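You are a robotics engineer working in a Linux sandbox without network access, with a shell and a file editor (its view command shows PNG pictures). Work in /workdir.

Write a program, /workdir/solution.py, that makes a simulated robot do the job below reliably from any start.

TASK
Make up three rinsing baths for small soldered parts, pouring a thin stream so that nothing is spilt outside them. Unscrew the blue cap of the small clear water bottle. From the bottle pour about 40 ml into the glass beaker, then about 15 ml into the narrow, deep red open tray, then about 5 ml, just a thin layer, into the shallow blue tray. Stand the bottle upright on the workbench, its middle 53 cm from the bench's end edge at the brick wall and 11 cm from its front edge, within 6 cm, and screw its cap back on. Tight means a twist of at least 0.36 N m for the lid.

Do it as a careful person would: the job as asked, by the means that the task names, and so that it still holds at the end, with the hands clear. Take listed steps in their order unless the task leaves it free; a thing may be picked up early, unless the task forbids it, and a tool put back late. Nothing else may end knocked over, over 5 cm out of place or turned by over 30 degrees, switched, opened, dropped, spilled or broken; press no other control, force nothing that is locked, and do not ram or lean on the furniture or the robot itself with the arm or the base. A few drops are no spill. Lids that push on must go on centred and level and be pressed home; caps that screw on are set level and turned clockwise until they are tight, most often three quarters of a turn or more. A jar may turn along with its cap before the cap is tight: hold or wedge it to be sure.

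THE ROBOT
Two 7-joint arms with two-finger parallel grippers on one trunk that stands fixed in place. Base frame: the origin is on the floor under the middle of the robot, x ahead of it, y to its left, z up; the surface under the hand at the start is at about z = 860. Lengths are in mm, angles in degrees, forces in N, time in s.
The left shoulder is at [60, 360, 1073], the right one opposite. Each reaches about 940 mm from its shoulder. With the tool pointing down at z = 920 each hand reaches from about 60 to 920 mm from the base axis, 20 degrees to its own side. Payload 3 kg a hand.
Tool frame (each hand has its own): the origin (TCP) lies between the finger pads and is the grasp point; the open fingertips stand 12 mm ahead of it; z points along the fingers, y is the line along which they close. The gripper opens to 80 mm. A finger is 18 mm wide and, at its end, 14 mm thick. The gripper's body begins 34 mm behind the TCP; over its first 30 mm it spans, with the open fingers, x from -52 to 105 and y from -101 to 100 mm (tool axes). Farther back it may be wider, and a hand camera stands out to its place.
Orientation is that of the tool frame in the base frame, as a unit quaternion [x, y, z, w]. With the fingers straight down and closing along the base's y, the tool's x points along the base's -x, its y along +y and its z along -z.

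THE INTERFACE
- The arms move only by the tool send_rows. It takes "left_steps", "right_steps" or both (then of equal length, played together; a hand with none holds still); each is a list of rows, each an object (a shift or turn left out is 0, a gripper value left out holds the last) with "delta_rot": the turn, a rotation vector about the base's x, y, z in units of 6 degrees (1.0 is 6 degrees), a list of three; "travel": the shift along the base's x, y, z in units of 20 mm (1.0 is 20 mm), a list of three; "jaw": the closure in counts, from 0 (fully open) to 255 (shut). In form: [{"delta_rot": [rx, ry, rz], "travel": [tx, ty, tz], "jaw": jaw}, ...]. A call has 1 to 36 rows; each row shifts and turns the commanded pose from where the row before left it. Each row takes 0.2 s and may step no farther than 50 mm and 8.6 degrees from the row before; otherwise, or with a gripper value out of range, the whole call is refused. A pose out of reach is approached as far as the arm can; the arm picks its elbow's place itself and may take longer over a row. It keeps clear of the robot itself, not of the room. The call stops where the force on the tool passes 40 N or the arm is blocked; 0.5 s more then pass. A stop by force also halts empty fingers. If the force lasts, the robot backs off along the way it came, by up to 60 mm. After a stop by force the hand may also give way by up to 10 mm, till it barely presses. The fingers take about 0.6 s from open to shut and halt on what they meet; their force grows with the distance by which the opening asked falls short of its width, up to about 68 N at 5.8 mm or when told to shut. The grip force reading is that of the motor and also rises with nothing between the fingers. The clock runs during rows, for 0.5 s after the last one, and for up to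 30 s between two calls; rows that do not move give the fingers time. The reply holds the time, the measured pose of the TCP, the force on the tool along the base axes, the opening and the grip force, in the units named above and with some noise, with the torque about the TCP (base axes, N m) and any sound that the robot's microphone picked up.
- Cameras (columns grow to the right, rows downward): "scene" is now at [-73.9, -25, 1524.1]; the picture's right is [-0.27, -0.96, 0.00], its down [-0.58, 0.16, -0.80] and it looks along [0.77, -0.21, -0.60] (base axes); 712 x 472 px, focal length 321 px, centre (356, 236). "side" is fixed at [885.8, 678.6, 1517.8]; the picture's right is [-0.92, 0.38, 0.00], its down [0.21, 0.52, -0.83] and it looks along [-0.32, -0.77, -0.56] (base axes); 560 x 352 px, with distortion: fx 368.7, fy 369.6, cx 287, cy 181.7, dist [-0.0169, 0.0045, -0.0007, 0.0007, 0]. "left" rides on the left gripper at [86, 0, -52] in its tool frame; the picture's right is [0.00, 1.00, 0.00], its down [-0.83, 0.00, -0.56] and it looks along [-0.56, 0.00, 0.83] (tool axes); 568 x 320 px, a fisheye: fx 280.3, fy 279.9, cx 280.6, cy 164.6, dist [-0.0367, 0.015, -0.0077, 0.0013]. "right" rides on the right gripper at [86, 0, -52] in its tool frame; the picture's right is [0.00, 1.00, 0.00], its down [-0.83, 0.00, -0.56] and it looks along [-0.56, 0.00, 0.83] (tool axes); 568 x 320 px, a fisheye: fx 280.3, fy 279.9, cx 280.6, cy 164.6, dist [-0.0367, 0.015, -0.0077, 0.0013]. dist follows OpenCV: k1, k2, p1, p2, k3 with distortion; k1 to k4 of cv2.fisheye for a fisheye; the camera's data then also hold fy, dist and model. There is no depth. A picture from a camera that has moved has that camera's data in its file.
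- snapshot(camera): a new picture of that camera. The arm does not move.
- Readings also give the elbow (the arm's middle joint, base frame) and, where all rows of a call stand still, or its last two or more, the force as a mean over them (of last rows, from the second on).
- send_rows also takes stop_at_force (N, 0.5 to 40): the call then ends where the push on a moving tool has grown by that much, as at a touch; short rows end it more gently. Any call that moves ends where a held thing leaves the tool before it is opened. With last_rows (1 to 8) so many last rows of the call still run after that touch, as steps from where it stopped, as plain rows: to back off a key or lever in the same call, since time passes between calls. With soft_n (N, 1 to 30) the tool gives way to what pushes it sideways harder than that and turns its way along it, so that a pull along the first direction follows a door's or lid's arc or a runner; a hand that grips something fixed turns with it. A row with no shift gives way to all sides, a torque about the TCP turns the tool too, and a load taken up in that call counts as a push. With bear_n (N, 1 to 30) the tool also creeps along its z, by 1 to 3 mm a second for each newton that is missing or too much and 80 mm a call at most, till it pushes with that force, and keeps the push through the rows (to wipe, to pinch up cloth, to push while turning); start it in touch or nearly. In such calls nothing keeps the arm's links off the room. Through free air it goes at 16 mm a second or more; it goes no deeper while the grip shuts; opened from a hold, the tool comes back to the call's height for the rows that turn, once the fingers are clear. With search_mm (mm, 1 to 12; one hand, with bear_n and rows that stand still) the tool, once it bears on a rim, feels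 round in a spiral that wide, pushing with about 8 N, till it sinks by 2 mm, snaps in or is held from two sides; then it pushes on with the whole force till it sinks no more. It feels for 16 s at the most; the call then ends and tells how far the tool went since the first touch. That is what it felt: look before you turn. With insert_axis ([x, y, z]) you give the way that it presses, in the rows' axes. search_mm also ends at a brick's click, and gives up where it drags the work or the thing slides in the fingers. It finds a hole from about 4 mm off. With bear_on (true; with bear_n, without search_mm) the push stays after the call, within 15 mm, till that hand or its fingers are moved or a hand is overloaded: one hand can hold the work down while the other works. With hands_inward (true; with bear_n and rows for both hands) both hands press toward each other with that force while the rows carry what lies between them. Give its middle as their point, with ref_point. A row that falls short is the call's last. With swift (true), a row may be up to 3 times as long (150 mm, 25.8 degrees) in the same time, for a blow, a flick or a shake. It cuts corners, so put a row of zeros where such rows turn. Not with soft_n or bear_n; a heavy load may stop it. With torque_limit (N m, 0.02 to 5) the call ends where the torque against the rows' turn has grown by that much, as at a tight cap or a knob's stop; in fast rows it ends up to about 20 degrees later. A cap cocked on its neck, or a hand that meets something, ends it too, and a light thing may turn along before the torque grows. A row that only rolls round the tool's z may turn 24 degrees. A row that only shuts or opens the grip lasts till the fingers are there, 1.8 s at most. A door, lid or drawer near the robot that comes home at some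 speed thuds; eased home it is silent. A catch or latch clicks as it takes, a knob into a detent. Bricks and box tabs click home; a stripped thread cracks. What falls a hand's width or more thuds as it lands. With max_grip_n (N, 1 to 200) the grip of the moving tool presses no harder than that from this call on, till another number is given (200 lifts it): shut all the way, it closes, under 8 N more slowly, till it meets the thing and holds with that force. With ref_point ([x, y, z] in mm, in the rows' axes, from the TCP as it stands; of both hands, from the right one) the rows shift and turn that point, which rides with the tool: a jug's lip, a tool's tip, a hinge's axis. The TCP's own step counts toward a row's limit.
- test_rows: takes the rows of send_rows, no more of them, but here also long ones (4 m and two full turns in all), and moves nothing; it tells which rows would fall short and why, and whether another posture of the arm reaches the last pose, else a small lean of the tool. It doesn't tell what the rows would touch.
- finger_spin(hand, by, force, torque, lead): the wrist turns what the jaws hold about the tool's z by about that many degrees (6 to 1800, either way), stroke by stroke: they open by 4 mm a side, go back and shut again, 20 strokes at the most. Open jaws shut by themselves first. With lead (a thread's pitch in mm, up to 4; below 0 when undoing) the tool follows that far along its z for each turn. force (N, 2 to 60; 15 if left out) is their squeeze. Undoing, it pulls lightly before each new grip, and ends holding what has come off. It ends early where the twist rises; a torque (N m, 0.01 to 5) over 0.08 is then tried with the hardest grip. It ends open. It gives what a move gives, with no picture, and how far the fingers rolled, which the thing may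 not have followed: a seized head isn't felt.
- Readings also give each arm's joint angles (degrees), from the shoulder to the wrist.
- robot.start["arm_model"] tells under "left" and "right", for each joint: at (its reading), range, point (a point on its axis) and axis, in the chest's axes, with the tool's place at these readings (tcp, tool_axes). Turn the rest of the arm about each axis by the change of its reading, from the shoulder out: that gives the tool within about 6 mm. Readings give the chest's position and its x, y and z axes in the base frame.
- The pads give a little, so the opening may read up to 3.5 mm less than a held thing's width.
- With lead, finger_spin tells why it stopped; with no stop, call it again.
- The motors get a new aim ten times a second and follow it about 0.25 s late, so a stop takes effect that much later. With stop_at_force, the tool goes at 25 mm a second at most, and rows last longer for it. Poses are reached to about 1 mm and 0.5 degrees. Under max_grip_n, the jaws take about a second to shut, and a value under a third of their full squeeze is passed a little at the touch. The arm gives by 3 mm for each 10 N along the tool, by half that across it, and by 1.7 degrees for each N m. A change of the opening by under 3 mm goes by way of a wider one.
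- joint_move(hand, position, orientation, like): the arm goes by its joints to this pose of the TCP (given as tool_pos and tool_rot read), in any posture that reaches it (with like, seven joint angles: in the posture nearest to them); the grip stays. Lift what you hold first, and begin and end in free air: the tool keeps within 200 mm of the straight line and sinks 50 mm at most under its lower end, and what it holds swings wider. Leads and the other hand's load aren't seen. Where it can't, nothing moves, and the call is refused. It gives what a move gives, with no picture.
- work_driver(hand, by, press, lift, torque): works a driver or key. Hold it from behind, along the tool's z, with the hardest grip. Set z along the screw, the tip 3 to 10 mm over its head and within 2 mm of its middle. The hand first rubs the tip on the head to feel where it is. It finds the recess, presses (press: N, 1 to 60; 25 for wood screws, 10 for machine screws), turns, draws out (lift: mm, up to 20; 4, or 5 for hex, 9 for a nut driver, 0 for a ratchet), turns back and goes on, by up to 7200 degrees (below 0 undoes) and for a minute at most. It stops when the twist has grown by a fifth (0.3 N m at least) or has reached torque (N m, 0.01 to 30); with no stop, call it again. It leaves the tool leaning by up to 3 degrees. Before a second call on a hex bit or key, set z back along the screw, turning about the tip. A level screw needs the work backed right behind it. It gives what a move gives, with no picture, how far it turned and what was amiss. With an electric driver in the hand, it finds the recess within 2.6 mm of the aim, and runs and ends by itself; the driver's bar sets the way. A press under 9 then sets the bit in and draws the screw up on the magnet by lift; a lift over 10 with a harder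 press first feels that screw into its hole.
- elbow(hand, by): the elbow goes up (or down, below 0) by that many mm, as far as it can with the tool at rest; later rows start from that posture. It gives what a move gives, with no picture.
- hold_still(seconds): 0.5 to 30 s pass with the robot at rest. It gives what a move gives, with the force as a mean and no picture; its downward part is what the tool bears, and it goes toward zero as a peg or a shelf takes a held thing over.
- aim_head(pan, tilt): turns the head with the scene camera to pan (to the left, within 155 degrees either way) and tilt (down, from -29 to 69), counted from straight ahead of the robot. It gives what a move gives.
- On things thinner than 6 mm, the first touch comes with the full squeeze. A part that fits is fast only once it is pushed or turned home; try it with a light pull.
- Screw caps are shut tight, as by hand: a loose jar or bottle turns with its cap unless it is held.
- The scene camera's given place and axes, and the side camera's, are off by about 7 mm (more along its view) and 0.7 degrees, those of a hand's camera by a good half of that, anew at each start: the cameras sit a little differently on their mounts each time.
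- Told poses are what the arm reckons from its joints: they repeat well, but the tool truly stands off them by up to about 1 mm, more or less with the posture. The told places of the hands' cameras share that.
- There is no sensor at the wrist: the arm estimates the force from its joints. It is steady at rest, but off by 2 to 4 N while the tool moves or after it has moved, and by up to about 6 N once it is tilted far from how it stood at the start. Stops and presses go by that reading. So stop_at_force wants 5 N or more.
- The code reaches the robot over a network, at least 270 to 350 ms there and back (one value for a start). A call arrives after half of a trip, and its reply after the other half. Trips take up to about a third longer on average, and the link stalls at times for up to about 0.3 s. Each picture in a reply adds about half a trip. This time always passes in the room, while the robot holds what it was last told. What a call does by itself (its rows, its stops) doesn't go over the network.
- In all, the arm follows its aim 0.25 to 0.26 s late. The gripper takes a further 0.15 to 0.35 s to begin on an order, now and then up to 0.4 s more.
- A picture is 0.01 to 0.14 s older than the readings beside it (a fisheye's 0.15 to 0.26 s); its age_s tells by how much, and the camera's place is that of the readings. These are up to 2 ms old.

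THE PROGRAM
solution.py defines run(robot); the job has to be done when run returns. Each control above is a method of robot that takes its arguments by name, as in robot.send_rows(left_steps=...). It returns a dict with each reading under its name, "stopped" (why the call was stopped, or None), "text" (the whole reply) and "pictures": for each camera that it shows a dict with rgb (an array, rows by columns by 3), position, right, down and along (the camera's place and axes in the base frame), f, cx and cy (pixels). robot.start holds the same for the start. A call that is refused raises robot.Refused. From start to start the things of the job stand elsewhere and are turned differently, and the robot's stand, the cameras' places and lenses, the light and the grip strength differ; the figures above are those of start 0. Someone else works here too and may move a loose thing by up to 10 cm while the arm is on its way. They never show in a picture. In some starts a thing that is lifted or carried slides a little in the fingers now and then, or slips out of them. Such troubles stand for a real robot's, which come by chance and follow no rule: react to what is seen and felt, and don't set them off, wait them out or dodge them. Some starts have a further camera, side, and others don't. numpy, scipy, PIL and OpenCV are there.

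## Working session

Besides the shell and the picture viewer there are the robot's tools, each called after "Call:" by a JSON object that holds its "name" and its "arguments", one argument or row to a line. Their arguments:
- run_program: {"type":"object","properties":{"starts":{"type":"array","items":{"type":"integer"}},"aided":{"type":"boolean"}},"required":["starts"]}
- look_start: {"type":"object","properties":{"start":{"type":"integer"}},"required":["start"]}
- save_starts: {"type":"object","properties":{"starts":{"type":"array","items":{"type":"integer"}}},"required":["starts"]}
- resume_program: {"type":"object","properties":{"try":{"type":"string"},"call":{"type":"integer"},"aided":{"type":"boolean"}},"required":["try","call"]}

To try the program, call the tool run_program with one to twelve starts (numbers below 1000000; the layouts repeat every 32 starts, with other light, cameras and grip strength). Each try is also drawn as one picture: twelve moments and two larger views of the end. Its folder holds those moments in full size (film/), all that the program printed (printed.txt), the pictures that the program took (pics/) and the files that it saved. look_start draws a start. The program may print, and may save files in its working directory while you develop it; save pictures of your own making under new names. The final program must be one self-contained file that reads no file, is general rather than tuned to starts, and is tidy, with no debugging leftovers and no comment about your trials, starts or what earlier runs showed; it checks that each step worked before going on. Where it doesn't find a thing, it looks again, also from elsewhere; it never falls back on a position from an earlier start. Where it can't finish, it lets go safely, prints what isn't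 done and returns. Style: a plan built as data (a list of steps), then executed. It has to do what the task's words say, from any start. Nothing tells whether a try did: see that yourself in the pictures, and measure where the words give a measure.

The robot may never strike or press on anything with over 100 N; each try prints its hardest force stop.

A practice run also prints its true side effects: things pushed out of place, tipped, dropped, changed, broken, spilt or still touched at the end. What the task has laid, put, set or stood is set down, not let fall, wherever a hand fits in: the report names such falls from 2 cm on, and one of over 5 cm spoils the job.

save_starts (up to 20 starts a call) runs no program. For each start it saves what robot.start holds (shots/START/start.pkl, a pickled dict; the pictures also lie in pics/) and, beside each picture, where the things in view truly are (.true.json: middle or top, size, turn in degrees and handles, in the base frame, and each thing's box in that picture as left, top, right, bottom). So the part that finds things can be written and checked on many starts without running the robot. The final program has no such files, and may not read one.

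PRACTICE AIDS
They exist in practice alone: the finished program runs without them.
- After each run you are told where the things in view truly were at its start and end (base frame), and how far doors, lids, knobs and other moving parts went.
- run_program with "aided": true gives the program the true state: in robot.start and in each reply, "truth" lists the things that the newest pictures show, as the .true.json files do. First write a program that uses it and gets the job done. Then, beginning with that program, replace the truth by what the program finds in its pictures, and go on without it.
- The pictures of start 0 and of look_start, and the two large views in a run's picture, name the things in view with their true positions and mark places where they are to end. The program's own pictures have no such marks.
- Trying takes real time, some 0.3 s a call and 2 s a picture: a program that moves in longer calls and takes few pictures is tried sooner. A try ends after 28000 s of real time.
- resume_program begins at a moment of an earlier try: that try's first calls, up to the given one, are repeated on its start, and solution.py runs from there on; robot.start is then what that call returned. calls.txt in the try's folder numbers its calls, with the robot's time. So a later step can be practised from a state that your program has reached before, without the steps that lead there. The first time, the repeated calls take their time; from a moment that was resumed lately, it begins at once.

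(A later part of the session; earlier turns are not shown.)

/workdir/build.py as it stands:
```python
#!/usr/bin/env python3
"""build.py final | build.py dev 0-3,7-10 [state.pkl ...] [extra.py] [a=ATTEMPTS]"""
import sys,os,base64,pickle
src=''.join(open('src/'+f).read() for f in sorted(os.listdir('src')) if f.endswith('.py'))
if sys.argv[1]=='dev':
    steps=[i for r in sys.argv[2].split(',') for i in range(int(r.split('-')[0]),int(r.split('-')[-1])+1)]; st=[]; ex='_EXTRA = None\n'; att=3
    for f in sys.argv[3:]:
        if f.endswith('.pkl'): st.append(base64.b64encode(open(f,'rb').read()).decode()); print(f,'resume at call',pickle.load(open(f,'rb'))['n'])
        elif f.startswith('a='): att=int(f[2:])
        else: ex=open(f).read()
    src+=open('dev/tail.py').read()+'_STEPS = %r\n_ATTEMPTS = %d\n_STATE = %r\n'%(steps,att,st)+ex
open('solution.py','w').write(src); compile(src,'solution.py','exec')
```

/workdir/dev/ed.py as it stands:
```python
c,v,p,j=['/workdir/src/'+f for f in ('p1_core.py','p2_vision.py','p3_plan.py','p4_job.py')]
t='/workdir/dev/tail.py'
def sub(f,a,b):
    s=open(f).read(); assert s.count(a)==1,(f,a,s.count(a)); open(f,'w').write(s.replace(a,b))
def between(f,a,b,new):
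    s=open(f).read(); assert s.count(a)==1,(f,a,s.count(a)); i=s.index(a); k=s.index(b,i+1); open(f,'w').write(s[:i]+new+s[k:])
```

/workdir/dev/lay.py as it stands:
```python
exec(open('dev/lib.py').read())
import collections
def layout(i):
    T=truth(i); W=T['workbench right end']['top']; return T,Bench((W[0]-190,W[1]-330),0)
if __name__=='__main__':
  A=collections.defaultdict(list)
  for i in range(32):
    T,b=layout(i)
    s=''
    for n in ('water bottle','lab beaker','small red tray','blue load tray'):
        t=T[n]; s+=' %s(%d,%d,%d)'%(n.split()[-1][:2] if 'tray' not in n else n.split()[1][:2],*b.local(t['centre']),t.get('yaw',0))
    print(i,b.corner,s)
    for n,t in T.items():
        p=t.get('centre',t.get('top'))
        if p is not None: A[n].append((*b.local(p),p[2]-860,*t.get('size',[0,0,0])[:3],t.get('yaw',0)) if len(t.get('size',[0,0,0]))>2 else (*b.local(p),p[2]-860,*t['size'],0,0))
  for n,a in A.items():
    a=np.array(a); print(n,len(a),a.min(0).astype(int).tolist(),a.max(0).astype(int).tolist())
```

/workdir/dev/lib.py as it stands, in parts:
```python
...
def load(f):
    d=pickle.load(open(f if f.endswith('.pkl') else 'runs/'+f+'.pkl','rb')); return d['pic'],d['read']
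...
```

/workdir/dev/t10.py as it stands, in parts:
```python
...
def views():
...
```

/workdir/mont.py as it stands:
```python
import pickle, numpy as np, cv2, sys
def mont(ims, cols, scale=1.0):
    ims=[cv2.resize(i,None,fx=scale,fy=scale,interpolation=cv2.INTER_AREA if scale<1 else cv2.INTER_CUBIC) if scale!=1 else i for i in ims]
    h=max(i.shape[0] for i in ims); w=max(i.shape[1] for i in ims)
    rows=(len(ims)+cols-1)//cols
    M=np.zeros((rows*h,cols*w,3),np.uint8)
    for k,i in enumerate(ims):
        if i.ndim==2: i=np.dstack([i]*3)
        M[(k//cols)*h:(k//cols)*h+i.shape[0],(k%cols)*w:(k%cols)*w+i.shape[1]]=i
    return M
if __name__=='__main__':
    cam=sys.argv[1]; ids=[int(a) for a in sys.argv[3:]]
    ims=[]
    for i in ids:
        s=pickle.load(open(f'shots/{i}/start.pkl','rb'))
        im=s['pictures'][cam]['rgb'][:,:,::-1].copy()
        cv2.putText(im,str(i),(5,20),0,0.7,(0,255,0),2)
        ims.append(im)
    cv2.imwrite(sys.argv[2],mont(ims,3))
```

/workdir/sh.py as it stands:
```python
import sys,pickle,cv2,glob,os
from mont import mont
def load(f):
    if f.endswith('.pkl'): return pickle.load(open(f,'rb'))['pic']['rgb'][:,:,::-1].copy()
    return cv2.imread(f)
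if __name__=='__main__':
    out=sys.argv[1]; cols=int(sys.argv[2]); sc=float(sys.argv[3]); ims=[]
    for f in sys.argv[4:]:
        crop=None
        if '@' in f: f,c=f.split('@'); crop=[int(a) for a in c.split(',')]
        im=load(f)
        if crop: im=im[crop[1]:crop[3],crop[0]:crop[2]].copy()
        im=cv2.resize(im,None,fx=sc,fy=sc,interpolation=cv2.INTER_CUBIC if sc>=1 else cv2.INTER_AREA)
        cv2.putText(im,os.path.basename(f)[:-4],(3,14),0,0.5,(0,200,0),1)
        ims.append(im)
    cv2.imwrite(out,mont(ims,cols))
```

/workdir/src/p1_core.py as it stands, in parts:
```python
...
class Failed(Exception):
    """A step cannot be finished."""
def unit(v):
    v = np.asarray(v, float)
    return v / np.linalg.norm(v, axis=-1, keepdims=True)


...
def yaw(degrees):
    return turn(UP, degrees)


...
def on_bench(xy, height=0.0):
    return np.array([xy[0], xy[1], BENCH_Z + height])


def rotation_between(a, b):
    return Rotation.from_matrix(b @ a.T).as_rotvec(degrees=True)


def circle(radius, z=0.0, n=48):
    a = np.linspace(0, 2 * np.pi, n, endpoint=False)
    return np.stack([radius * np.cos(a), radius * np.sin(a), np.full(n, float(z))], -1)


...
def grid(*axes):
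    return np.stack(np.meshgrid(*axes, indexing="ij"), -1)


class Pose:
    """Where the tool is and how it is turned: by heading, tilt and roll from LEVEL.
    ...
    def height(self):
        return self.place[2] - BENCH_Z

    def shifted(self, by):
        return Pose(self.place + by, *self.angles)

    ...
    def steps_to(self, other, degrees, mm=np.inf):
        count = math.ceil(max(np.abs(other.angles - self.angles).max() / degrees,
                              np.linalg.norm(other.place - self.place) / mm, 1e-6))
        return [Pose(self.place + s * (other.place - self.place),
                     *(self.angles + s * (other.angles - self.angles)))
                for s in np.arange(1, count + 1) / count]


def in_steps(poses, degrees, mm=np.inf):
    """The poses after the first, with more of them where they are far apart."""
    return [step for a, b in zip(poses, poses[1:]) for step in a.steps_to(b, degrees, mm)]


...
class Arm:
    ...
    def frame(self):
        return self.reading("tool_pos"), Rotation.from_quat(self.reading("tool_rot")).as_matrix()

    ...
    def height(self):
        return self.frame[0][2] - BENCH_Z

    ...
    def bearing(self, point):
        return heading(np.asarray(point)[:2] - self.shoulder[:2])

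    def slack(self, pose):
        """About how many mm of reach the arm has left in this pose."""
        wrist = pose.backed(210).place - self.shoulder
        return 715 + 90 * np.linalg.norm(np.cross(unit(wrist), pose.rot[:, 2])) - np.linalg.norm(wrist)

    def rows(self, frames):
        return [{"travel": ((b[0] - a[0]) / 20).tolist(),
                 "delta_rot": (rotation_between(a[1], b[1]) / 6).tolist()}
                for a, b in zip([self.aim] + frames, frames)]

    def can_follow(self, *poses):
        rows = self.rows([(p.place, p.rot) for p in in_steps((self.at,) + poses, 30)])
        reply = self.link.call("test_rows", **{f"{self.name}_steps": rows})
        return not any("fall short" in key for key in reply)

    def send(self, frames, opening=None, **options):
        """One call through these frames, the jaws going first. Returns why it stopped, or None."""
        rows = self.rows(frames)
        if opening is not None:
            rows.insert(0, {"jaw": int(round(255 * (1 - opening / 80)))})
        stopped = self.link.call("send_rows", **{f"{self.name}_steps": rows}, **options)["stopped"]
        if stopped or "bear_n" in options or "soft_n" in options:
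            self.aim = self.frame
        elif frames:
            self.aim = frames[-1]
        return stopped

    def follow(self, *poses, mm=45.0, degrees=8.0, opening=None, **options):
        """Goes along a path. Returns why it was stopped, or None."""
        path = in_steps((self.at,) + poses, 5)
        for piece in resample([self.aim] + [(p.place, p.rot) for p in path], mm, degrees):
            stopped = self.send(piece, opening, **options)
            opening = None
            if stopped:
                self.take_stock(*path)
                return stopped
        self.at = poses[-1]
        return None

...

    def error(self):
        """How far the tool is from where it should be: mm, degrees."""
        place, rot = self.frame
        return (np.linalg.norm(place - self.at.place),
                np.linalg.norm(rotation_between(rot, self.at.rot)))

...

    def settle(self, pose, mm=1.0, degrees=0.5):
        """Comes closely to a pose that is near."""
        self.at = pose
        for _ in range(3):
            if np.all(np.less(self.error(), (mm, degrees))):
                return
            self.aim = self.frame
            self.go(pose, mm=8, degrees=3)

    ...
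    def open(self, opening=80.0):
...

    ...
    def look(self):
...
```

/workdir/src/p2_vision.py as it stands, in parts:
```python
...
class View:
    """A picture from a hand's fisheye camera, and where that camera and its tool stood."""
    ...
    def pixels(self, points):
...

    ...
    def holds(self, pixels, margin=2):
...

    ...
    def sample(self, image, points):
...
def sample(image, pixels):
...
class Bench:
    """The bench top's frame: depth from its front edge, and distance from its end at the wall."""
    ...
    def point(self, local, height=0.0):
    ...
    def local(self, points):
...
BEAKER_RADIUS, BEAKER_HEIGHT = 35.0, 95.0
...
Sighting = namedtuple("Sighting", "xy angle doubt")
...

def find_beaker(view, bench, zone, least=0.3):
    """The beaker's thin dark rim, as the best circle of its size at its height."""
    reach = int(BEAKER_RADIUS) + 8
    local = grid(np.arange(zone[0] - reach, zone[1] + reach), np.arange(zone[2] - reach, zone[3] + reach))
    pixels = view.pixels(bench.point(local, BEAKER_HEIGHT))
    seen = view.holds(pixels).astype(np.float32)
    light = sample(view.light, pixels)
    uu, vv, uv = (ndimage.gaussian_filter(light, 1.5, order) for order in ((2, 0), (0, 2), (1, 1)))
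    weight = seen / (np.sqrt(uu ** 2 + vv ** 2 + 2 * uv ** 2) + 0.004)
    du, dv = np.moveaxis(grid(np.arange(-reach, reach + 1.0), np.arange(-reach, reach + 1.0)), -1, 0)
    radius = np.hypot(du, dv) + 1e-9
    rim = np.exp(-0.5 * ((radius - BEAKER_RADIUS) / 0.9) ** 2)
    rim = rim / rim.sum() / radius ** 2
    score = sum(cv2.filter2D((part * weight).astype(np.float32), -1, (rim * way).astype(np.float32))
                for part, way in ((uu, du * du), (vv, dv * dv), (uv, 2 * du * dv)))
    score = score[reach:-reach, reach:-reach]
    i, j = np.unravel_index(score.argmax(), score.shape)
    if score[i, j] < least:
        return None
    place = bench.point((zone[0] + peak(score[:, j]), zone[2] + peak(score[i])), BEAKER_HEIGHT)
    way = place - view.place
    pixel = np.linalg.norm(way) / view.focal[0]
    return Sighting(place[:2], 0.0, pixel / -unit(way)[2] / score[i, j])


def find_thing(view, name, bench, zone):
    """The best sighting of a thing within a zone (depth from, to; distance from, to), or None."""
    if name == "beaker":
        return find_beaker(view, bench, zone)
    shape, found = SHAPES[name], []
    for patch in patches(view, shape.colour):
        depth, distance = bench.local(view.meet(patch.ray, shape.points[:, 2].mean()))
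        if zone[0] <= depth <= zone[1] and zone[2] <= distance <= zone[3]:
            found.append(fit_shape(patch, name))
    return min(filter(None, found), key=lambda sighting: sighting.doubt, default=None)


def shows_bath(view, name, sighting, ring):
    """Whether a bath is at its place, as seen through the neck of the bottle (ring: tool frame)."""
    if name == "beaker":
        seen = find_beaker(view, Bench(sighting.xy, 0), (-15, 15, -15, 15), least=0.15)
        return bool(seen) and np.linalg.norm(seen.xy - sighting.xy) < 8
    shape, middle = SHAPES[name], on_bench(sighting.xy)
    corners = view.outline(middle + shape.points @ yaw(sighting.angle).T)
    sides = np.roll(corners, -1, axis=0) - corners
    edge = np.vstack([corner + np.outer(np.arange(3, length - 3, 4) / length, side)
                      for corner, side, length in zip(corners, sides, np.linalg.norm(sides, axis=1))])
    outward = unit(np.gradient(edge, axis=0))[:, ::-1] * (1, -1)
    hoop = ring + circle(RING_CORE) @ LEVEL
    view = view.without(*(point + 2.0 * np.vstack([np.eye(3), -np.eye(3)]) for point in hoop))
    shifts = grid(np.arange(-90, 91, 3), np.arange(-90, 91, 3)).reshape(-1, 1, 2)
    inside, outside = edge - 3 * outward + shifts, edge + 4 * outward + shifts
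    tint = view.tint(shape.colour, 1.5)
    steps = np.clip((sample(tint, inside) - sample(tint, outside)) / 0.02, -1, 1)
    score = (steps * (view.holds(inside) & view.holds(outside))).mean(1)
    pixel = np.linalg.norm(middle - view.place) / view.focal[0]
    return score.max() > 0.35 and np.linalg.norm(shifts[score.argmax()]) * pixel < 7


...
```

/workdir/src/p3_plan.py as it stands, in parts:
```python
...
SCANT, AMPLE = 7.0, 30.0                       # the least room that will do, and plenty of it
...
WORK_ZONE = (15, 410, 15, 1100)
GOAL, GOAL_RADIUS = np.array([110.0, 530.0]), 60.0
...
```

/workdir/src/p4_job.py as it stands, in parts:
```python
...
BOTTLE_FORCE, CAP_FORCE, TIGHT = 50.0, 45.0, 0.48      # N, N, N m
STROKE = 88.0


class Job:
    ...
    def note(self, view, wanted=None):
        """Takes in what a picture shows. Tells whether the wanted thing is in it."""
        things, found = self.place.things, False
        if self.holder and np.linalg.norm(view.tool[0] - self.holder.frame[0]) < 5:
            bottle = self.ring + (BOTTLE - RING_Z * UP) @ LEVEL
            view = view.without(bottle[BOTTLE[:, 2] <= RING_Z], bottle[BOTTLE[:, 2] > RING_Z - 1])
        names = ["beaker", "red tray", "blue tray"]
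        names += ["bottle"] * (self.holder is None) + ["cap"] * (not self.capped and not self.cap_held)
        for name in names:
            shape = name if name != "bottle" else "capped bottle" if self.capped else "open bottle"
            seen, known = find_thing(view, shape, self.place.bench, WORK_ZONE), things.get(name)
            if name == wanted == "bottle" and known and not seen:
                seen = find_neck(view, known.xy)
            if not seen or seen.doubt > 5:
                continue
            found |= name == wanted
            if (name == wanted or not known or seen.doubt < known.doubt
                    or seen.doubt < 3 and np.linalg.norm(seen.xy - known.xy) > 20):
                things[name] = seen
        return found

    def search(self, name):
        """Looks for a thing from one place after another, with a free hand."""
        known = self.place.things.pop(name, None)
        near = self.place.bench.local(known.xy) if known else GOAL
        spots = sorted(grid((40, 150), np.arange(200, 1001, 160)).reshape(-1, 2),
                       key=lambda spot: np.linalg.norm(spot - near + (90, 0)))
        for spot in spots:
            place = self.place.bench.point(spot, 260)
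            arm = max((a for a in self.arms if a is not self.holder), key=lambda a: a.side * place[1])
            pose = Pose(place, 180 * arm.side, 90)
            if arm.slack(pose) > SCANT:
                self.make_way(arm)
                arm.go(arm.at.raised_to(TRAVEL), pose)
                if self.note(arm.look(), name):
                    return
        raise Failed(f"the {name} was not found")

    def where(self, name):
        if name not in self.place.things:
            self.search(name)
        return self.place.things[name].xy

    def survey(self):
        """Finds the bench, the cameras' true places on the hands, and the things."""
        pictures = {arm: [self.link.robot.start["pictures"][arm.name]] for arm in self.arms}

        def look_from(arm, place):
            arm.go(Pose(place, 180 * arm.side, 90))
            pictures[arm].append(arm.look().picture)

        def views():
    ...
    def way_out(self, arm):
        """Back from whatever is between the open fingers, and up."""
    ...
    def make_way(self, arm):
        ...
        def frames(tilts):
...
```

```bash
cd /workdir && cat > dev/t11.py <<'E'
exec(open('/workdir/dev/t10.py').read().split("\nif __name__")[0])
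def feats(v,xy):
    ways=circle(1.0,n=72); r=np.arange(-6,6.1,0.5)
    out=[]
    for h,R in ((95,35),(3,34)):
        pts=on_bench(xy,h)+(R+r)[:,None,None]*ways
        pix=np.linalg.norm(on_bench(xy,h)-v.place)/280
        L=v.sample(v.light,pts); ok=v.holds(v.pixels(pts[12]))
        L=ndimage.gaussian_filter1d(L,0.7,axis=1,mode='wrap')
        ridge=np.minimum(L[:8].max(0),L[17:].max(0))-L[9:16].min(0)
        ridge=np.minimum(L[3:6].mean(0),L[19:22].mean(0))-L[10:15].min(0)
        out+= [((ridge>0.04)&ok).mean(), np.median(ridge)]
    return out
rows=[]
for run,n,cam,v,T,b in views():
    xy=np.array(T['lab beaker']['centre'][:2],float)
    if v.place[2]<1040: continue
    vis=v.holds(v.pixels(on_bench(xy,95)+circle(35))).mean()
    def sc(s):
        way=on_bench(s.xy,95)-v.place; return np.linalg.norm(way)/v.focal[0]/-unit(way)[2]/s.doubt
    t=find_beaker(v,Bench(xy,0),(-15,15,-15,15),0.25) if vis>0.9 else None
    a=find_beaker(v,b,WORK_ZONE,0.28)
    if t: rows.append((1,sc(t),t.doubt*sc(t),*feats(v,t.xy)))
    if a and np.linalg.norm(a.xy-xy)>20: rows.append((0,sc(a),a.doubt*sc(a),*feats(v,a.xy)))
rows=np.array(rows); np.set_printoptions(precision=2,suppress=True,linewidth=200)
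for k in (1,0):
    r=rows[(rows[:,0]==k)&(rows[:,2]<4)]; print(k); print(r[np.argsort(r[:,1])][:,1:].T)
E
python3 dev/t11.py
```

```text
1
[[ 0.27  0.29  0.29  0.31  0.34  0.34  0.36  0.37  0.37  0.39  0.41  0.41  0.43  0.44  0.45  0.49  0.49  0.52  0.54  0.56  0.57  0.57  0.57  0.58  0.58  0.59  0.59  0.6   0.61  0.61  0.61  0.61
   0.61  0.62  0.62  0.63  0.64  0.65  0.66  0.66]
 [ 2.48  1.91  1.42  2.88  0.58  3.22  3.16  3.68  2.8   3.54  3.28  1.68  3.94  2.95  2.46  2.97  1.31  1.7   2.01  2.05  3.53  2.44  2.33  2.32  2.04  1.21  3.73  1.27  1.5   3.85  1.95  1.29
   1.29  2.09  1.99  1.55  2.64  1.85  2.22  2.05]
 [ 0.6   0.74  0.57  0.62  0.68  0.78  0.65  0.64  0.72  0.65  0.68  0.78  0.72  0.56  0.88  0.72  0.82  0.9   1.    0.89  0.92  0.99  0.92  0.9   0.75  0.97  0.71  1.    1.    0.79  1.    1.
   0.97  0.96  1.    0.97  1.    0.89  1.    1.  ]
 [ 0.14  0.36  0.11  0.15  0.29  0.19  0.15  0.07  0.17  0.08  0.31  0.56  0.31  0.07  0.21  0.4   0.54  0.78  0.17  0.34  0.11  1.    0.34  0.38  0.2   0.44  0.15  0.68  0.58  0.24  0.85  0.68
   0.79  0.86  0.51  0.31  0.27  0.49  0.35  0.39]
 [ 0.01  0.18  0.03  0.03  0.08  0.03  0.03  0.04  0.06  0.08  0.32  0.31  0.32  0.07  0.11  0.21  0.01  0.1   0.06  0.12  0.01  0.46  0.28  0.12  0.04  0.06  0.06  0.21  0.06  0.11  0.29  0.17
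   0.06  0.33  0.    0.    0.06  0.03  0.06  0.03]
 [-0.06 -0.01 -0.01 -0.03 -0.03 -0.08 -0.03 -0.05 -0.01 -0.03  0.01 -0.   -0.   -0.04 -0.05 -0.01 -0.06 -0.   -0.09 -0.02 -0.04  0.03 -0.   -0.   -0.11 -0.05 -0.04 -0.06 -0.05 -0.04 -0.05 -0.08
  -0.04 -0.   -0.07 -0.07 -0.04 -0.05 -0.03 -0.02]]
0
[[ 0.28  0.28  0.29  0.3   0.3   0.3   0.31  0.31  0.31  0.32  0.32  0.32  0.32  0.32  0.32  0.33  0.33  0.33  0.34  0.34  0.35  0.35  0.35  0.35  0.36  0.36  0.37  0.42]
 [ 2.27  2.62  0.8   2.76  3.3   2.8   2.53  3.45  2.54  2.4   2.46  3.49  3.1   2.44  3.53  2.57  2.57  2.62  2.92  2.38  0.77  3.08  2.47  2.2   1.5   3.52  2.14  2.48]
 [ 0.18  0.38  0.03  0.26  0.15  0.26  0.36  0.4   0.11  0.36  0.42  0.39  0.36  0.17  0.1   0.15  0.29  0.39  0.53  0.4   0.43  0.38  0.46  0.44  0.25  0.47  0.51  0.42]
 [-0.    0.    0.    0.   -0.01 -0.    0.01  0.01 -0.01  0.01  0.03  0.01 -0.    0.   -0.01  0.01 -0.    0.01  0.05  0.01  0.02  0.    0.04  0.04  0.01  0.02  0.05  0.02]
 [ 0.    0.    0.04  0.03  0.06  0.    0.    0.    0.    0.    0.06  0.    0.    0.07  0.    0.    0.    0.    0.01  0.    0.07  0.08  0.    0.    0.07  0.03  0.    0.04]
 [-0.   -0.01 -0.01 -0.01 -0.   -0.   -0.   -0.    0.    0.   -0.   -0.   -0.   -0.01 -0.   -0.   -0.   -0.   -0.   -0.01 -0.03 -0.   -0.   -0.   -0.01 -0.02  0.   -0.01]]
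```

```bash
cd /workdir && python3 - <<'E'
exec(open('dev/ed.py').read())
sub(v,'''def find_beaker(view, bench, zone, least=0.3):
    """The beaker's thin dark rim, as the best circle of its size at its height."""
''','''def rim_share(view, centre):
    """How much of the beaker's rim shows as a thin dark line, if that is its centre."""
    rings = centre + (BEAKER_RADIUS + np.arange(-4.5, 4.6, 0.5))[:, None, None] * circle(1.0, n=72)
    light = ndimage.gaussian_filter1d(view.sample(view.light, rings), 0.7, axis=1, mode="wrap")
    dark = np.minimum(light[:3].mean(0), light[-3:].mean(0)) - light[7:12].min(0) > 0.04
    return (dark & view.holds(view.pixels(rings[9]))).mean()


def find_beaker(view, bench, zone, least=0.62):
    """The beaker's thin dark rim, as the best circle of its size at its height."""
''')
between(v,"    i, j = np.unravel_index(score.argmax(), score.shape)","def find_thing",'''    tops = sorted(np.argwhere(score == ndimage.maximum_filter(score, 15)), key=lambda top: -score[tuple(top)])
    centres = [bench.point((zone[0] + i, zone[2] + j), BEAKER_HEIGHT) for i, j in tops[:5]]
    share, centre = max(((rim_share(view, centre), centre) for centre in centres), key=lambda item: item[0])
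    way = centre - view.place
    if share < least:
        return None
    return Sighting(centre[:2], 0.0, way @ way / view.focal[0] / -way[2] / share ** 2)


''')
sub(v,"least=0.15)","least=0.5)")
sub(c,'''    def rows(self, frames):
''','''    def route(self, poses, degrees):
        """The way through these poses in small steps, drawn in wherever it would swing out of reach."""
        steps = []
        for start, end in zip((self.at,) + poses, poses):
            wanted = min(25, self.slack(start), self.slack(end))
            for step in start.steps_to(end, degrees):
                inward = -yaw(self.bearing(step.place))[:, 0]
                steps.append(step.shifted(1.1 * max(wanted - self.slack(step), 0) * inward))
        return steps

    def rows(self, frames):
''')
sub(c,"for p in in_steps((self.at,) + poses, 30)])","for p in self.route(poses, 20)])")
sub(c,"        path = in_steps((self.at,) + poses, 5)\n","        path = self.route(poses, 5)\n")
sub(c,'''        if stopped or "bear_n" in options or "soft_n" in options:
            self.aim = self.frame
        elif frames:
            self.aim = frames[-1]
        return stopped
''','''        if stopped or "bear_n" in options:
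            self.aim = self.frame
        elif frames:
            self.aim = frames[-1]
            if not self.is_near(self.aim, 12, 5):
                self.aim, stopped = self.frame, "it fell short"
        return stopped
''')
between(c,"    def error(self):","    def settle(",'''    def is_near(self, frame, mm, degrees):
        place, rot = self.frame
        return np.linalg.norm(place - frame[0]) < mm and np.linalg.norm(rotation_between(rot, frame[1])) < degrees

    def go(self, *poses, **options):
        """Goes along a path through free air, and has to arrive."""
        stopped = self.follow(*poses, **options)
        if stopped:
            raise Failed(f"the {self.name} arm was stopped on its way: {stopped}")
        if not self.is_near(self.aim, 1.5, 0.6):
            self.aim = self.frame

''')
sub(c,"            if np.all(np.less(self.error(), (mm, degrees))):","            if self.is_near((pose.place, pose.rot), mm, degrees):")
sub(j,'''            if not seen or seen.doubt > 5:
                continue
            found |= name == wanted
            if (name == wanted or not known or seen.doubt < known.doubt
                    or seen.doubt < 3 and np.linalg.norm(seen.xy - known.xy) > 20):
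                things[name] = seen
''','''            if not seen:
                continue
            sure = name == wanted and seen.doubt < SURE
            if (sure or not known or seen.doubt < known.doubt
                    or seen.doubt < 3 and np.linalg.norm(seen.xy - known.xy) > 20):
                things[name] = seen
            found |= sure
''')
between(j,"    def search(self, name):","    def survey(self):",'''    def search(self, name):
        """Looks for a thing at one spot after another with a free hand, beginning where it seemed to be."""
        bench, near = self.place.bench, GOAL
        spots = list(grid((120, 300), np.arange(150, 1001, 170)).reshape(-1, 2))
        followed = []
        while spots:
            hint = self.place.things.pop(name, None)
            if hint and all(np.linalg.norm(hint.xy - xy) > 40 for xy in followed):
                followed.append(hint.xy)
                near = bench.local(hint.xy)
                spots.append(near)
            spots.sort(key=lambda spot: -np.linalg.norm(spot - near))
            target = bench.point(spots.pop(), 240)
            arm = max((a for a in self.arms if a is not self.holder), key=lambda a: a.side * target[1])
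            pose = Pose(target - 170 * yaw(arm.bearing(target))[:, 0], arm.bearing(target) + 180 * arm.side, 105)
            if arm.slack(pose) > SCANT:
                self.make_way(arm)
                arm.go(*self.way_out(arm), pose)
                if self.note(arm.look(), name):
                    return
        raise Failed(f"the {name} was not found")

    def where(self, name):
        known = self.place.things.get(name)
        if not known or known.doubt >= SURE:
            self.search(name)
        return self.place.things[name].xy

''')
sub(j,"STROKE = 88.0\n","STROKE = 88.0\nSURE = 5.0                                             # the most doubt in a place that is acted on\n")
E
cat > dev/t11.py <<'E'
exec(open('/workdir/dev/t10.py').read().split("\nif __name__")[0])
tr=[];fa=[]
for run,n,cam,v,T,b in views():
    xy=np.array(T['lab beaker']['centre'][:2],float)
    a=find_beaker(v,b,WORK_ZONE)
    if a: (tr if np.linalg.norm(a.xy-xy)<20 else fa).append((run[4:],n,round(a.doubt,1),round(np.linalg.norm(a.xy-xy))))
print([(d,e) for _,_,d,e in sorted(tr,key=lambda t:t[2])]); print('false',fa)
for run,n,xy in (('015_start20',55,(715,-414)),('015_start20',71,(715,-414)),('015_start20',86,(715,-414)),('015_start7',55,(736,-354)),('015_start7',74,(746,152)),('015_start7',55,(736,-324))):
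    st=pickle.load(open('runs/%s/state5.pkl'%run,'rb')); v=View(pic(run,(n,'right')),st['arms'][1][3])
    s=find_beaker(v,Bench(xy,0),(-15,15,-15,15),0.01); print(run,n,s and (s.xy-xy,rim_share(v,on_bench(s.xy,95))))
E
python3 dev/t11.py 2>&1 | sed 's/np.float64//g'
```

```text
[((1.2), 4), ((1.3), 2), ((1.3), 2), ((1.3), 1), ((1.4), 4), ((1.6), 1), ((1.7), 4), ((1.9), 2), ((2.0), 4), ((2.0), 1), ((2.0), 2), ((2.0), 4), ((2.1), 4), ((2.2), 8), ((2.2), 4), ((2.3), 6), ((2.4), 2), ((2.6), 2), ((2.6), 4), ((2.7), 6), ((2.7), 5), ((2.8), 6), ((3.1), 14), ((3.2), 2), ((3.6), 4), ((5.0), 7), ((5.1), 5), ((5.3), 4), ((5.7), 5), ((5.9), 3), ((7.1), 5), ((7.4), 5), ((7.4), 2), ((8.2), 4), ((8.6), 1), ((8.9), 8)]
false []
015_start20 55 (array([1., 1.]), (0.5694444444444444))
015_start20 71 (array([1., 1.]), (0.6805555555555556))
015_start20 86 (array([1., 1.]), (0.6666666666666666))
015_start7 55 (array([2., 2.]), (0.4444444444444444))
015_start7 74 (array([-6., -8.]), (0.25))
015_start7 55 (array([ 7., 14.]), (0.2638888888888889))
```

```bash
cd /workdir && python3 sh.py v/a.png 2 1.0 runs/015_start7/pics/055_right.png runs/017_start7/pics/090_right.png
```

```text
(no output)
```

View /workdir/v/a.png

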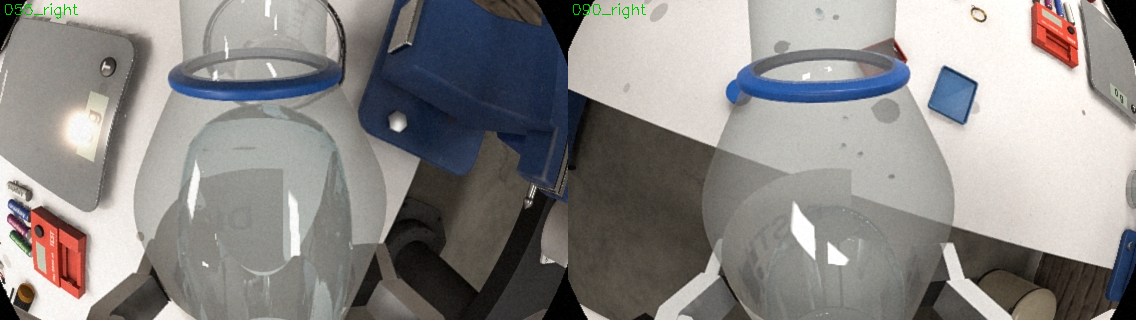

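```bash
cd /workdir && sed -i 's/least=0.5)/least=0.36)/' src/p2_vision.py && python3 dev/t1.py | cut -c1-150 && python3 build.py dev 0-3,7-10 a=1
```

```text
 0 grasp None      Lslack   24 spot[-40   0] spot[-19 -10] cap[ 70 850] | r h-70 r0 sl160 rm29 | l h-10 r0 sl168 rm22 | l h14 r0 sl227 rm30 1.6s
 1 grasp    1 m  9 Lslack   -4 spot[-40   0] spot[-19   0] cap[ 70 800] | r h-14 r0 sl152 rm30 | l h-10 r0 sl103 rm30 | l h14 r0 sl141 rm30 1.2s
 2 grasp  -12 m 29 Lslack  -66 spot[-40  40] spot[-28  19] cap[  70 1000] | r h-30 r0 sl163 rm30 | l h22 r0 sl151 rm30 | l h6 r0 sl56 rm30 1.2s
 3 grasp    1 m 30 Lslack   65 spot[0 0] spot[0 0] cap[170 950] | r h-54 r0 sl99 rm30 | l h94 r0 sl122 rm30 | l h14 r0 sl75 rm30 0.8s
 4 grasp    5 m 30 Lslack   71 spot[0 0] spot[0 0] cap[  70 1050] | r h-46 r0 sl62 rm24 | l h30 r0 sl126 rm30 | l h30 r-30 sl59 rm30 0.7s
 5 grasp  -14 m 30 Lslack  -16 spot[0 0] spot[0 0] cap[ 70 850] | r h-94 r0 sl117 rm30 | r h-30 r30 sl61 rm30 | r h-14 r0 sl141 rm30 0.7s
 6 grasp   -3 m 30 Lslack    1 spot[-40   0] spot[-19   0] cap[  70 1000] | r h-38 r0 sl137 rm30 | l h-10 r0 sl178 rm30 | l h46 r-30 sl53 rm30 1.0s
 7 grasp   -6 m 30 Lslack   24 spot[0 0] spot[0 0] cap[ 70 850] | r h-70 r0 sl144 rm29 | r h-70 r30 sl66 rm30 | r h-14 r0 sl80 rm30 0.8s
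 8 grasp   -1 m 30 Lslack   60 spot[0 0] spot[0 0] cap[ 70 850] | r h-38 r0 sl164 rm29 | r h-14 r0 sl56 rm30 | r h-14 r0 sl133 rm30 0.8s
 9 grasp    2 m 30 Lslack   79 spot[0 0] spot[0 0] cap[ 70 850] | r h-62 r0 sl165 rm30 | l h-10 r0 sl96 rm30 | l h14 r0 sl128 rm30 0.7s
10 grasp  -12 m 30 Lslack  -68 spot[0 0] spot[0 0] cap[ 70 950] | r h-62 r0 sl220 rm30 | l h94 r0 sl61 rm30 | l h22 r-30 sl61 rm30 0.8s
11 grasp  -23 m 28 Lslack  -21 spot[0 0] spot[0 0] cap[ 70 850] | r h-46 r0 sl165 rm30 | l h54 r0 sl65 rm30 | l h38 r-30 sl57 rm19 0.5s
12 grasp   -1 m 30 Lslack  -33 spot[-40   0] spot[-19   0] cap[ 70 950] | r h-22 r0 sl145 rm30 | l h14 r0 sl145 rm30 | r h-70 r30 sl72 rm30 0.9s
13 grasp   -6 m 30 Lslack   15 spot[0 0] spot[0 0] cap[ 70 850] | r h-30 r0 sl248 rm30 | l h30 r-15 sl57 rm30 | l h38 r-30 sl56 rm28 0.6s
14 grasp  -16 m 30 Lslack  -45 spot[-40   0] spot[-10   0] cap[ 70 950] | r h-14 r0 sl147 rm30 | l h78 r0 sl82 rm30 | l h6 r0 sl75 rm30 0.9s
15 grasp   -1 m 30 Lslack    7 spot[-40   0] spot[-19   0] cap[170 950] | r h-78 r0 sl77 rm23 | l h-10 r0 sl219 rm30 | l h30 r-15 sl53 rm30 1.0s
16 grasp  -62 m 15 Lslack  -52 spot[0 0] spot[0 0] cap[ 70 950] | r h-78 r0 sl148 rm30 | l h-2 r0 sl225 rm30 | l h14 r0 sl168 rm30 0.8s
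17 grasp  -10 m 30 Lslack  -14 spot[0 0] spot[0 0] cap[ 70 900] | r h-14 r0 sl112 rm30 | r h-14 r0 sl53 rm30 | r h-46 r0 sl41 rm26 0.8s
18 grasp None      Lslack -113 spot[-40   0] spot[-10  10] cap[ 70 850] | r h-22 r0 sl181 rm30 | r h-30 r30 sl63 rm30 | r h-14 r0 sl73 rm30 1.0s
19 grasp None      Lslack  -78 spot[-40   0] spot[-28   0] cap[ 70 950] | r h-70 r0 sl125 rm30 | r h-46 r15 sl63 rm30 | r h-14 r0 sl215 rm30 2.0s
20 grasp   -2 m 30 Lslack   70 spot[0 0] spot[0 0] cap[ 70 850] | r h-70 r0 sl162 rm30 | l h-10 r0 sl123 rm30 | l h14 r0 sl87 rm30 0.7s
21 grasp  -54 m 24 Lslack  -67 spot[0 0] spot[0 0] cap[ 70 950] | r h-30 r0 sl121 rm29 | l h30 r0 sl213 rm30 | l h38 r-30 sl60 rm30 0.7s
22 grasp   -9 m 28 Lslack   62 spot[0 0] spot[0 0] cap[  70 1000] | r h-38 r0 sl259 rm30 | l h-10 r0 sl264 rm30 | l h-2 r0 sl42 rm22 0.9s
23 grasp    0 m 16 Lslack -100 spot[0 0] spot[0 0] cap[ 70 850] | r h-38 r30 sl53 rm30 | l h22 r-15 sl54 rm30 | l h14 r0 sl63 rm30 0.5s
24 grasp   -1 m 30 Lslack   62 spot[0 0] spot[0 0] cap[  70 1000] | r h-14 r0 sl145 rm30 | l h-10 r0 sl233 rm30 | l h6 r0 sl47 rm30 0.8s
25 grasp  -11 m 29 Lslack  -51 spot[0 0] spot[0 0] cap[ 70 850] | r h-46 r0 sl168 rm30 | l h46 r0 sl103 rm30 | r h-14 r0 sl65 rm30 0.6s
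26 grasp   -7 m 30 Lslack   18 spot[0 0] spot[0 0] cap[ 70 850] | r h-46 r0 sl173 rm30 | r h10 r0 sl92 rm30 | r h-22 r30 sl61 rm27 0.8s
27 grasp    3 m 11 Lslack  -25 spot[0 0] spot[0 0] cap[ 70 900] | r h-30 r0 sl209 rm30 | l h-10 r0 sl162 rm30 | l h14 r0 sl111 rm30 0.7s
28 grasp    5 m 30 Lslack  114 spot[0 0] spot[0 0] cap[ 70 750] | r h-62 r0 sl235 rm30 | l h78 r0 sl138 rm30 | l h14 r0 sl136 rm30 0.9s
29 grasp  -47 m 15 Lslack -129 spot[-40  40] spot[-38   0] cap[ 70 850] | r h-14 r0 sl108 rm30 | r h2 r0 sl66 rm30 | r h-62 r30 sl62 rm29 1.0s
30 grasp  -14 m 21 Lslack    0 spot[  0 -40] spot[  0 -28] cap[ 70 850] | r h-30 r0 sl199 rm29 | r h-46 r0 sl96 rm30 | r h-14 r0 sl91 rm30 1.9s
31 grasp   -5 m 29 Lslack  -60 spot[-40   0] spot[-19   0] cap[ 70 850] | r h-94 r0 sl88 rm23 | l h-2 r0 sl47 rm30 | l h14 r0 sl88 rm30 0.9s
```

Call:
{"name": "run_program", "arguments": {
  "starts": [12,23]
}}

```text
start 12: the program ran to its end; ended at 48 s after 24 calls; force stops 0; side effects: none; picture: runs/019_start12/film.png
truly, at the start (base frame, mm): water bottle middle [819.0, 68.0, 934.0], turned -127.0 degrees; lab beaker middle [779.0, -183.0, 907.0], turned 21.0 degrees; small red tray middle [793.0, 290.0, 870.0], turned 8.0 degrees; blue load tray middle [855.0, -68.0, 864.0], turned -94.0 degrees; workbench right end top [830.0, -170.0, 860.0], turned -90.0 degrees; vice jaw middle [594.0, -370.0, 930.0], slid to 0.0 (shut 0.0, open 80.0); vice screw bar middle [520.0, -370.0, 906.0], turned to 0.0 degrees (shut 0.0, open 200.0); lid middle [819.0, 68.0, 1003.0], turned -127.0 degrees
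truly, at the end (base frame, mm): water bottle middle [817.0, 65.0, 934.0], turned -135.0 degrees; lab beaker middle [779.0, -183.0, 907.0], turned 21.0 degrees; small red tray middle [793.0, 290.0, 870.0], turned 8.0 degrees; blue load tray middle [855.0, -68.0, 864.0], turned -94.0 degrees; workbench right end top [830.0, -170.0, 860.0], turned -90.0 degrees; vice screw bar middle [520.0, -370.0, 906.0], turned to 0.0 degrees (shut 0.0, open 200.0); vice jaw middle [594.0, -370.0, 930.0], slid to 0.0 (shut 0.0, open 80.0)
truly, parts that move: vice jaw slides from 0 (shut) to 80 (open) mm: 0 at the start, 0 to 0 on the way, 0 at the end; vice screw bar turns from 0 (shut) to 200 (open) degrees: 0 at the start, 0 to 0 on the way, 0 at the end; crane boom turns from 0 (shut) to 360 (open) degrees: -0 at the start, -0 to -0 on the way, -0 at the end; parts scale tare button slides from 0 (shut) to 2 (open) mm: -0 at the start, -0 to -0 on the way, -0 at the end; test button slides from 0 (shut) to 3 (open) mm: -0 at the start, -0 to -0 on the way, -0 at the end
9|15 bench [639.2, -499.2] -0.1 {'beaker': ([780.6, -183.4], 0, 1.9), 'red tray': ([793.4, 289.4], -83, 2.4), 'blue tray': ([857.8, -69.2], 86, 3.0), 'bottle': ([818.8, 68.3], 0, 3.5)}
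Could not take hold of the bottle: the right arm was stopped on its way: stopped in row 8 (right hand): the held thing left the tool; the commanded pose is now the measured one.
NOT DONE take hold of the bottle
0:0/0s 1:9/15s end 24/47s real 98s

start 23: the program ran to its end; ended at 89 s after 36 calls; force stops 0; side effects: none; picture: runs/019_start23/film.png
truly, at the start (base frame, mm): water bottle middle [869.0, 7.0, 934.0], turned 81.0 degrees; lab beaker middle [946.0, -309.0, 907.0], turned 20.0 degrees; small red tray middle [905.0, 402.0, 870.0], turned -67.0 degrees; blue load tray middle [848.0, 163.0, 864.0], turned 119.0 degrees; workbench right end top [830.0, -120.0, 860.0], turned -90.0 degrees; vice jaw middle [595.0, -320.0, 930.0], slid to 0.0 (shut 0.0, open 80.0); vice screw bar middle [520.0, -320.0, 906.0], turned to 0.0 degrees (shut 0.0, open 200.0); lid middle [869.0, 7.0, 1003.0], turned 81.0 degrees
truly, at the end (base frame, mm): water bottle middle [750.0, 81.0, 934.0], turned 82.0 degrees; lab beaker middle [946.0, -309.0, 907.0], turned 20.0 degrees; small red tray middle [905.0, 402.0, 870.0], turned -67.0 degrees; blue load tray middle [848.0, 163.0, 864.0], turned 119.0 degrees; workbench right end top [830.0, -120.0, 860.0], turned -90.0 degrees; vice screw bar middle [520.0, -320.0, 906.0], turned to 0.0 degrees (shut 0.0, open 200.0); vice jaw middle [595.0, -320.0, 930.0], slid to 0.0 (shut 0.0, open 80.0)
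truly, parts that move: vice jaw slides from 0 (shut) to 80 (open) mm: 0 at the start, 0 to 0 on the way, 0 at the end; vice screw bar turns from 0 (shut) to 200 (open) degrees: 0 at the start, 0 to 0 on the way, 0 at the end; crane boom turns from 0 (shut) to 360 (open) degrees: -0 at the start, -0 to -0 on the way, -0 at the end; parts scale tare button slides from 0 (shut) to 2 (open) mm: -0 at the start, -0 to -0 on the way, -0 at the end; test button slides from 0 (shut) to 3 (open) mm: -0 at the start, -0 to -0 on the way, -0 at the end
9|16 bench [637.8, -448.5] -0.1 {'red tray': ([909.1, 399.2], 21, 3.8), 'blue tray': ([851.1, 160.0], -61, 2.8), 'bottle': ([873.9, 1.9], -9, 4.2), 'beaker': ([940.1, -308.3], 0, 4.3)}
Could not unscrew the cap: the left arm was stopped on its way: stopped in row 1 (left hand): the held thing left the tool; the commanded pose is now the measured one.
NOT DONE unscrew the cap
0:0/0s 1:9/16s 2:22/43s end 36/88s real 193s
```

```bash
cd /workdir && sed -n '/STEP 1/,$p' runs/019_start12/log.txt | grep -v -E "tray|beaker" | cut -c1-230; echo; sed -n '/STEP 2/,$p' runs/019_start23/log.txt | cut -c1-230
```

```text
   9   15.7 STEP 1 take hold of the bottle
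  10   24.9 r 27  [722.8, 71.3, 1074.6] F [-6.1, -3.0, 0.0] M [0.17, 0.14, 0.73] w 79.9 J [38.0, 31.0, 2.0, 96.0, -124.0, 53.0, -42.0]  
  11   24.9 snapshot right 
  11   24.9   find_thing ('capped bottle', ([820.8, 68.6], -24, 1.4))
  12   27.5 r 5  [725.3, 71.2, 965.3] F [-5.0, -2.3, 0.9] M [0.17, 0.19, 0.81] w 79.9 J [38.0, 42.0, 3.0, 94.0, -129.0, 60.0, -34.0]  
  13   27.5 snapshot right 
  13   27.5   find_thing ('capped bottle', ([821.6, 68.3], -3, 2.4))
  14   30.7 r 7  [808.2, 69.5, 923.0] F [-5.2, -2.0, 1.3] M [0.16, 0.35, 0.57] w 79.9 J [34.0, 58.0, 2.0, 71.0, -130.0, 52.0, -37.0]  
  15   30.7 snapshot right 
  15   30.7   find_ring ([819.3, 68.1, 991.7], [68.71, 0.84, 9.86])
  16   32.9 r 4  [819.2, 67.3, 922.2] F [-4.5, -0.6, 1.3] M [0.2, 0.38, 0.57] w 79.9 J [34.0, 60.0, 1.0, 68.0, -131.0, 51.0, -38.0]  
  17   33.9 r 1  [819.5, 68.3, 923.7] F [-4.6, -1.0, 0.7] M [0.18, 0.17, 0.67] w 79.9 J [34.0, 60.0, 2.0, 68.0, -131.0, 51.0, -38.0]  
  18   36.4 r 1 {'max_grip_n': 50.0} [819.6, 68.1, 923.6] F [-4.5, -1.0, 0.3] M [0.33, 0.18, 0.62] w 54.8 J [34.0, 60.0, 2.0, 68.0, -131.0, 51.0, -38.0]  
  19   36.4 snapshot right 
  19   36.4   find_ring ([819.8, 68.2, 991.8], [67.93, 0.4, -0.73])
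  20   39.4 r 8  [760.5, 47.7, 1080.1] F [-6.7, -3.2, 2.1] M [0.54, 0.28, 0.62] w 20.1 J [34.0, 33.0, 2.0, 91.0, -129.0, 49.0, -41.0] stopped in row 8 (right hand): the held thing left the tool; the commanded pose is now the measu
  21   40.4 l 1  [430.7, 460.3, 1229.6] F [-0.3, -0.7, -0.2] M [0.36, 0.23, 0.14] w 79.9 J [5.0, -32.0, -15.0, 126.0, -8.0, 86.0, -97.0]  
  22   41.5 l 1  [430.9, 461.3, 1228.5] F [-0.2, 0.6, 0.7] M [0.19, 0.22, 0.09] w 79.9 J [5.0, -32.0, -15.0, 126.0, -8.0, 86.0, -97.0]  
  23   43.2 r 1  [762.0, 47.9, 1076.4] F [-4.3, -1.3, 0.3] M [0.24, 0.25, 0.57] w 79.9 J [34.0, 34.0, 2.0, 91.0, -129.0, 49.0, -41.0]  
  24   47.6 r 18  [431.3, -459.7, 1226.4] F [-0.6, -0.8, 1.1] M [0.37, 0.08, 0.24] w 79.9 J [14.0, -34.0, -21.0, 126.0, -11.0, 86.0, -94.0]  

  22   43.6 STEP 2 unscrew the cap
  23   47.9 l 15  [747.6, 80.4, 1055.4] F [1.3, -0.8, 0.9] M [0.07, 0.26, -0.04] w 44.0 J [19.0, 38.0, 5.0, 65.0, -3.0, 77.0, -18.0]  
  24   49.9 l 6  [747.1, 80.2, 1010.1] F [-0.1, -0.5, 0.9] M [0.04, 0.02, 0.05] w 44.0 J [19.0, 39.0, 5.0, 70.0, -4.0, 70.0, -18.0]  
  25   54.4 l 9 {'swift': True, 'max_grip_n': 45.0} [748.3, 81.0, 1010.7] F [1.4, -1.3, 1.0] M [-0.08, -0.01, -0.09] w 28.6 J [28.0, 39.0, -8.0, 70.0, 6.0, 70.0, 65.0]  
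  26   57.5 l 9 {'swift': True} [749.0, 81.1, 1010.3] F [1.2, -1.2, -0.7] M [0.15, 0.1, -0.05] w 41.6 J [18.0, 40.0, 6.0, 69.0, -5.0, 72.0, -18.0]  
  27   61.3 l 9 {'swift': True, 'max_grip_n': 45.0} [748.6, 80.9, 1011.3] F [3.7, -1.2, 3.3] M [0.04, 0.13, 0.09] w 28.6 J [27.0, 40.0, -8.0, 70.0, 5.0, 71.0, 66.0]  
  28   64.3 l 9 {'swift': True} [748.4, 81.6, 1010.7] F [1.9, -1.4, -0.5] M [0.05, 0.16, 0.09] w 42.6 J [18.0, 40.0, 7.0, 70.0, -4.0, 71.0, -18.0]  
  29   68.2 l 9 {'swift': True, 'max_grip_n': 45.0} [748.7, 80.5, 1011.4] F [0.9, -3.0, 3.2] M [0.19, -0.24, -0.12] w 28.7 J [27.0, 40.0, -7.0, 70.0, 4.0, 71.0, 66.0]  
  30   71.5 l 9 {'swift': True} [748.4, 81.2, 1010.7] F [0.8, -1.2, -1.1] M [0.08, 0.05, 0.06] w 41.8 J [17.0, 40.0, 7.0, 70.0, -5.0, 71.0, -18.0]  
  31   73.7 l 9 {'swift': True, 'max_grip_n': 45.0} [748.9, 81.4, 1010.8] F [0.8, -0.6, 0.1] M [0.05, 0.06, 0.08] w 28.6 J [17.0, 40.0, 7.0, 70.0, -4.0, 71.0, -18.0] stopped in row 1 (left hand): the held thing left the tool; the 
  32   75.6 l 1  [749.0, 81.5, 1010.8] F [0.8, -1.3, -0.2] M [0.06, 0.04, 0.05] w 79.4 J [17.0, 40.0, 7.0, 70.0, -4.0, 71.0, -18.0]  
  33   79.6 l 15  [430.4, 459.8, 1229.7] F [0.8, -0.6, -0.5] M [0.09, 0.01, 0.04] w 79.4 J [-1.0, -32.0, -10.0, 126.0, -6.0, 85.0, -100.0]  
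  34   81.1 r 1  [749.1, 80.5, 922.9] F [0.7, 2.9, -1.0] M [-0.06, 0.14, -0.57] w 80.0 J [37.0, 49.0, 2.0, 86.0, -134.0, 57.0, -31.0]  
  35   84.0 r 10  [654.3, 77.9, 1074.6] F [-1.1, 1.2, -2.8] M [0.01, -0.12, -0.48] w 80.0 J [41.0, 23.0, 3.0, 108.0, -126.0, 57.0, -39.0]  
  36   88.6 r 19  [429.6, -461.0, 1229.6] F [0.3, 1.6, 0.8] M [-0.27, 0.04, -0.14] w 80.0 J [21.0, -36.0, -26.0, 126.0, -15.0, 88.0, -90.0]  
```

```bash
cd /workdir && ls runs/019_start12/film runs/019_start12/pics | tr '\n' ' '; cat runs/019_start12/calls.txt | sed -n 18,22p; grep -h "left the tool" runs/019_start*/log.txt | cut -c150-400; python3 sh.py v/a.png 3 1.0 $(ls runs/019_start12/film/*.png | sed -n '9,11p' | sed 's/$/@120,60,560,400/')
```

```text
runs/019_start12/film: 00_0s.png 01_6s.png 02_6s.png 03_13s.png 04_25s.png 05_31s.png 06_31s.png 07_36s.png 08_42s.png 09_48s.png 10_48s.png 11_48s.png  runs/019_start12/pics: 000_left.json 000_left.png 000_right.json 000_right.png 000_scene.json 000_scene.png 000_side.json 000_side.png 002_left.json 002_left.png 005_left.json 005_left.png 009_right.json 009_right.png 011_right.json 011_right.png 014_right.json 014_right.png 016_right.json 016_right.png 019_right.json 019_right.png 024_right.json 024_right.png 18 36.4 s send_rows
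19 36.9 s snapshot
20 39.4 s send_rows
21 40.4 s send_rows
22 41.5 s send_rows
8 (right hand): the held thing left the tool; the commanded pose is now the measured one 
.0, 71.0, -18.0] stopped in row 1 (left hand): the held thing left the tool; the commanded pose is now the measured one 
```

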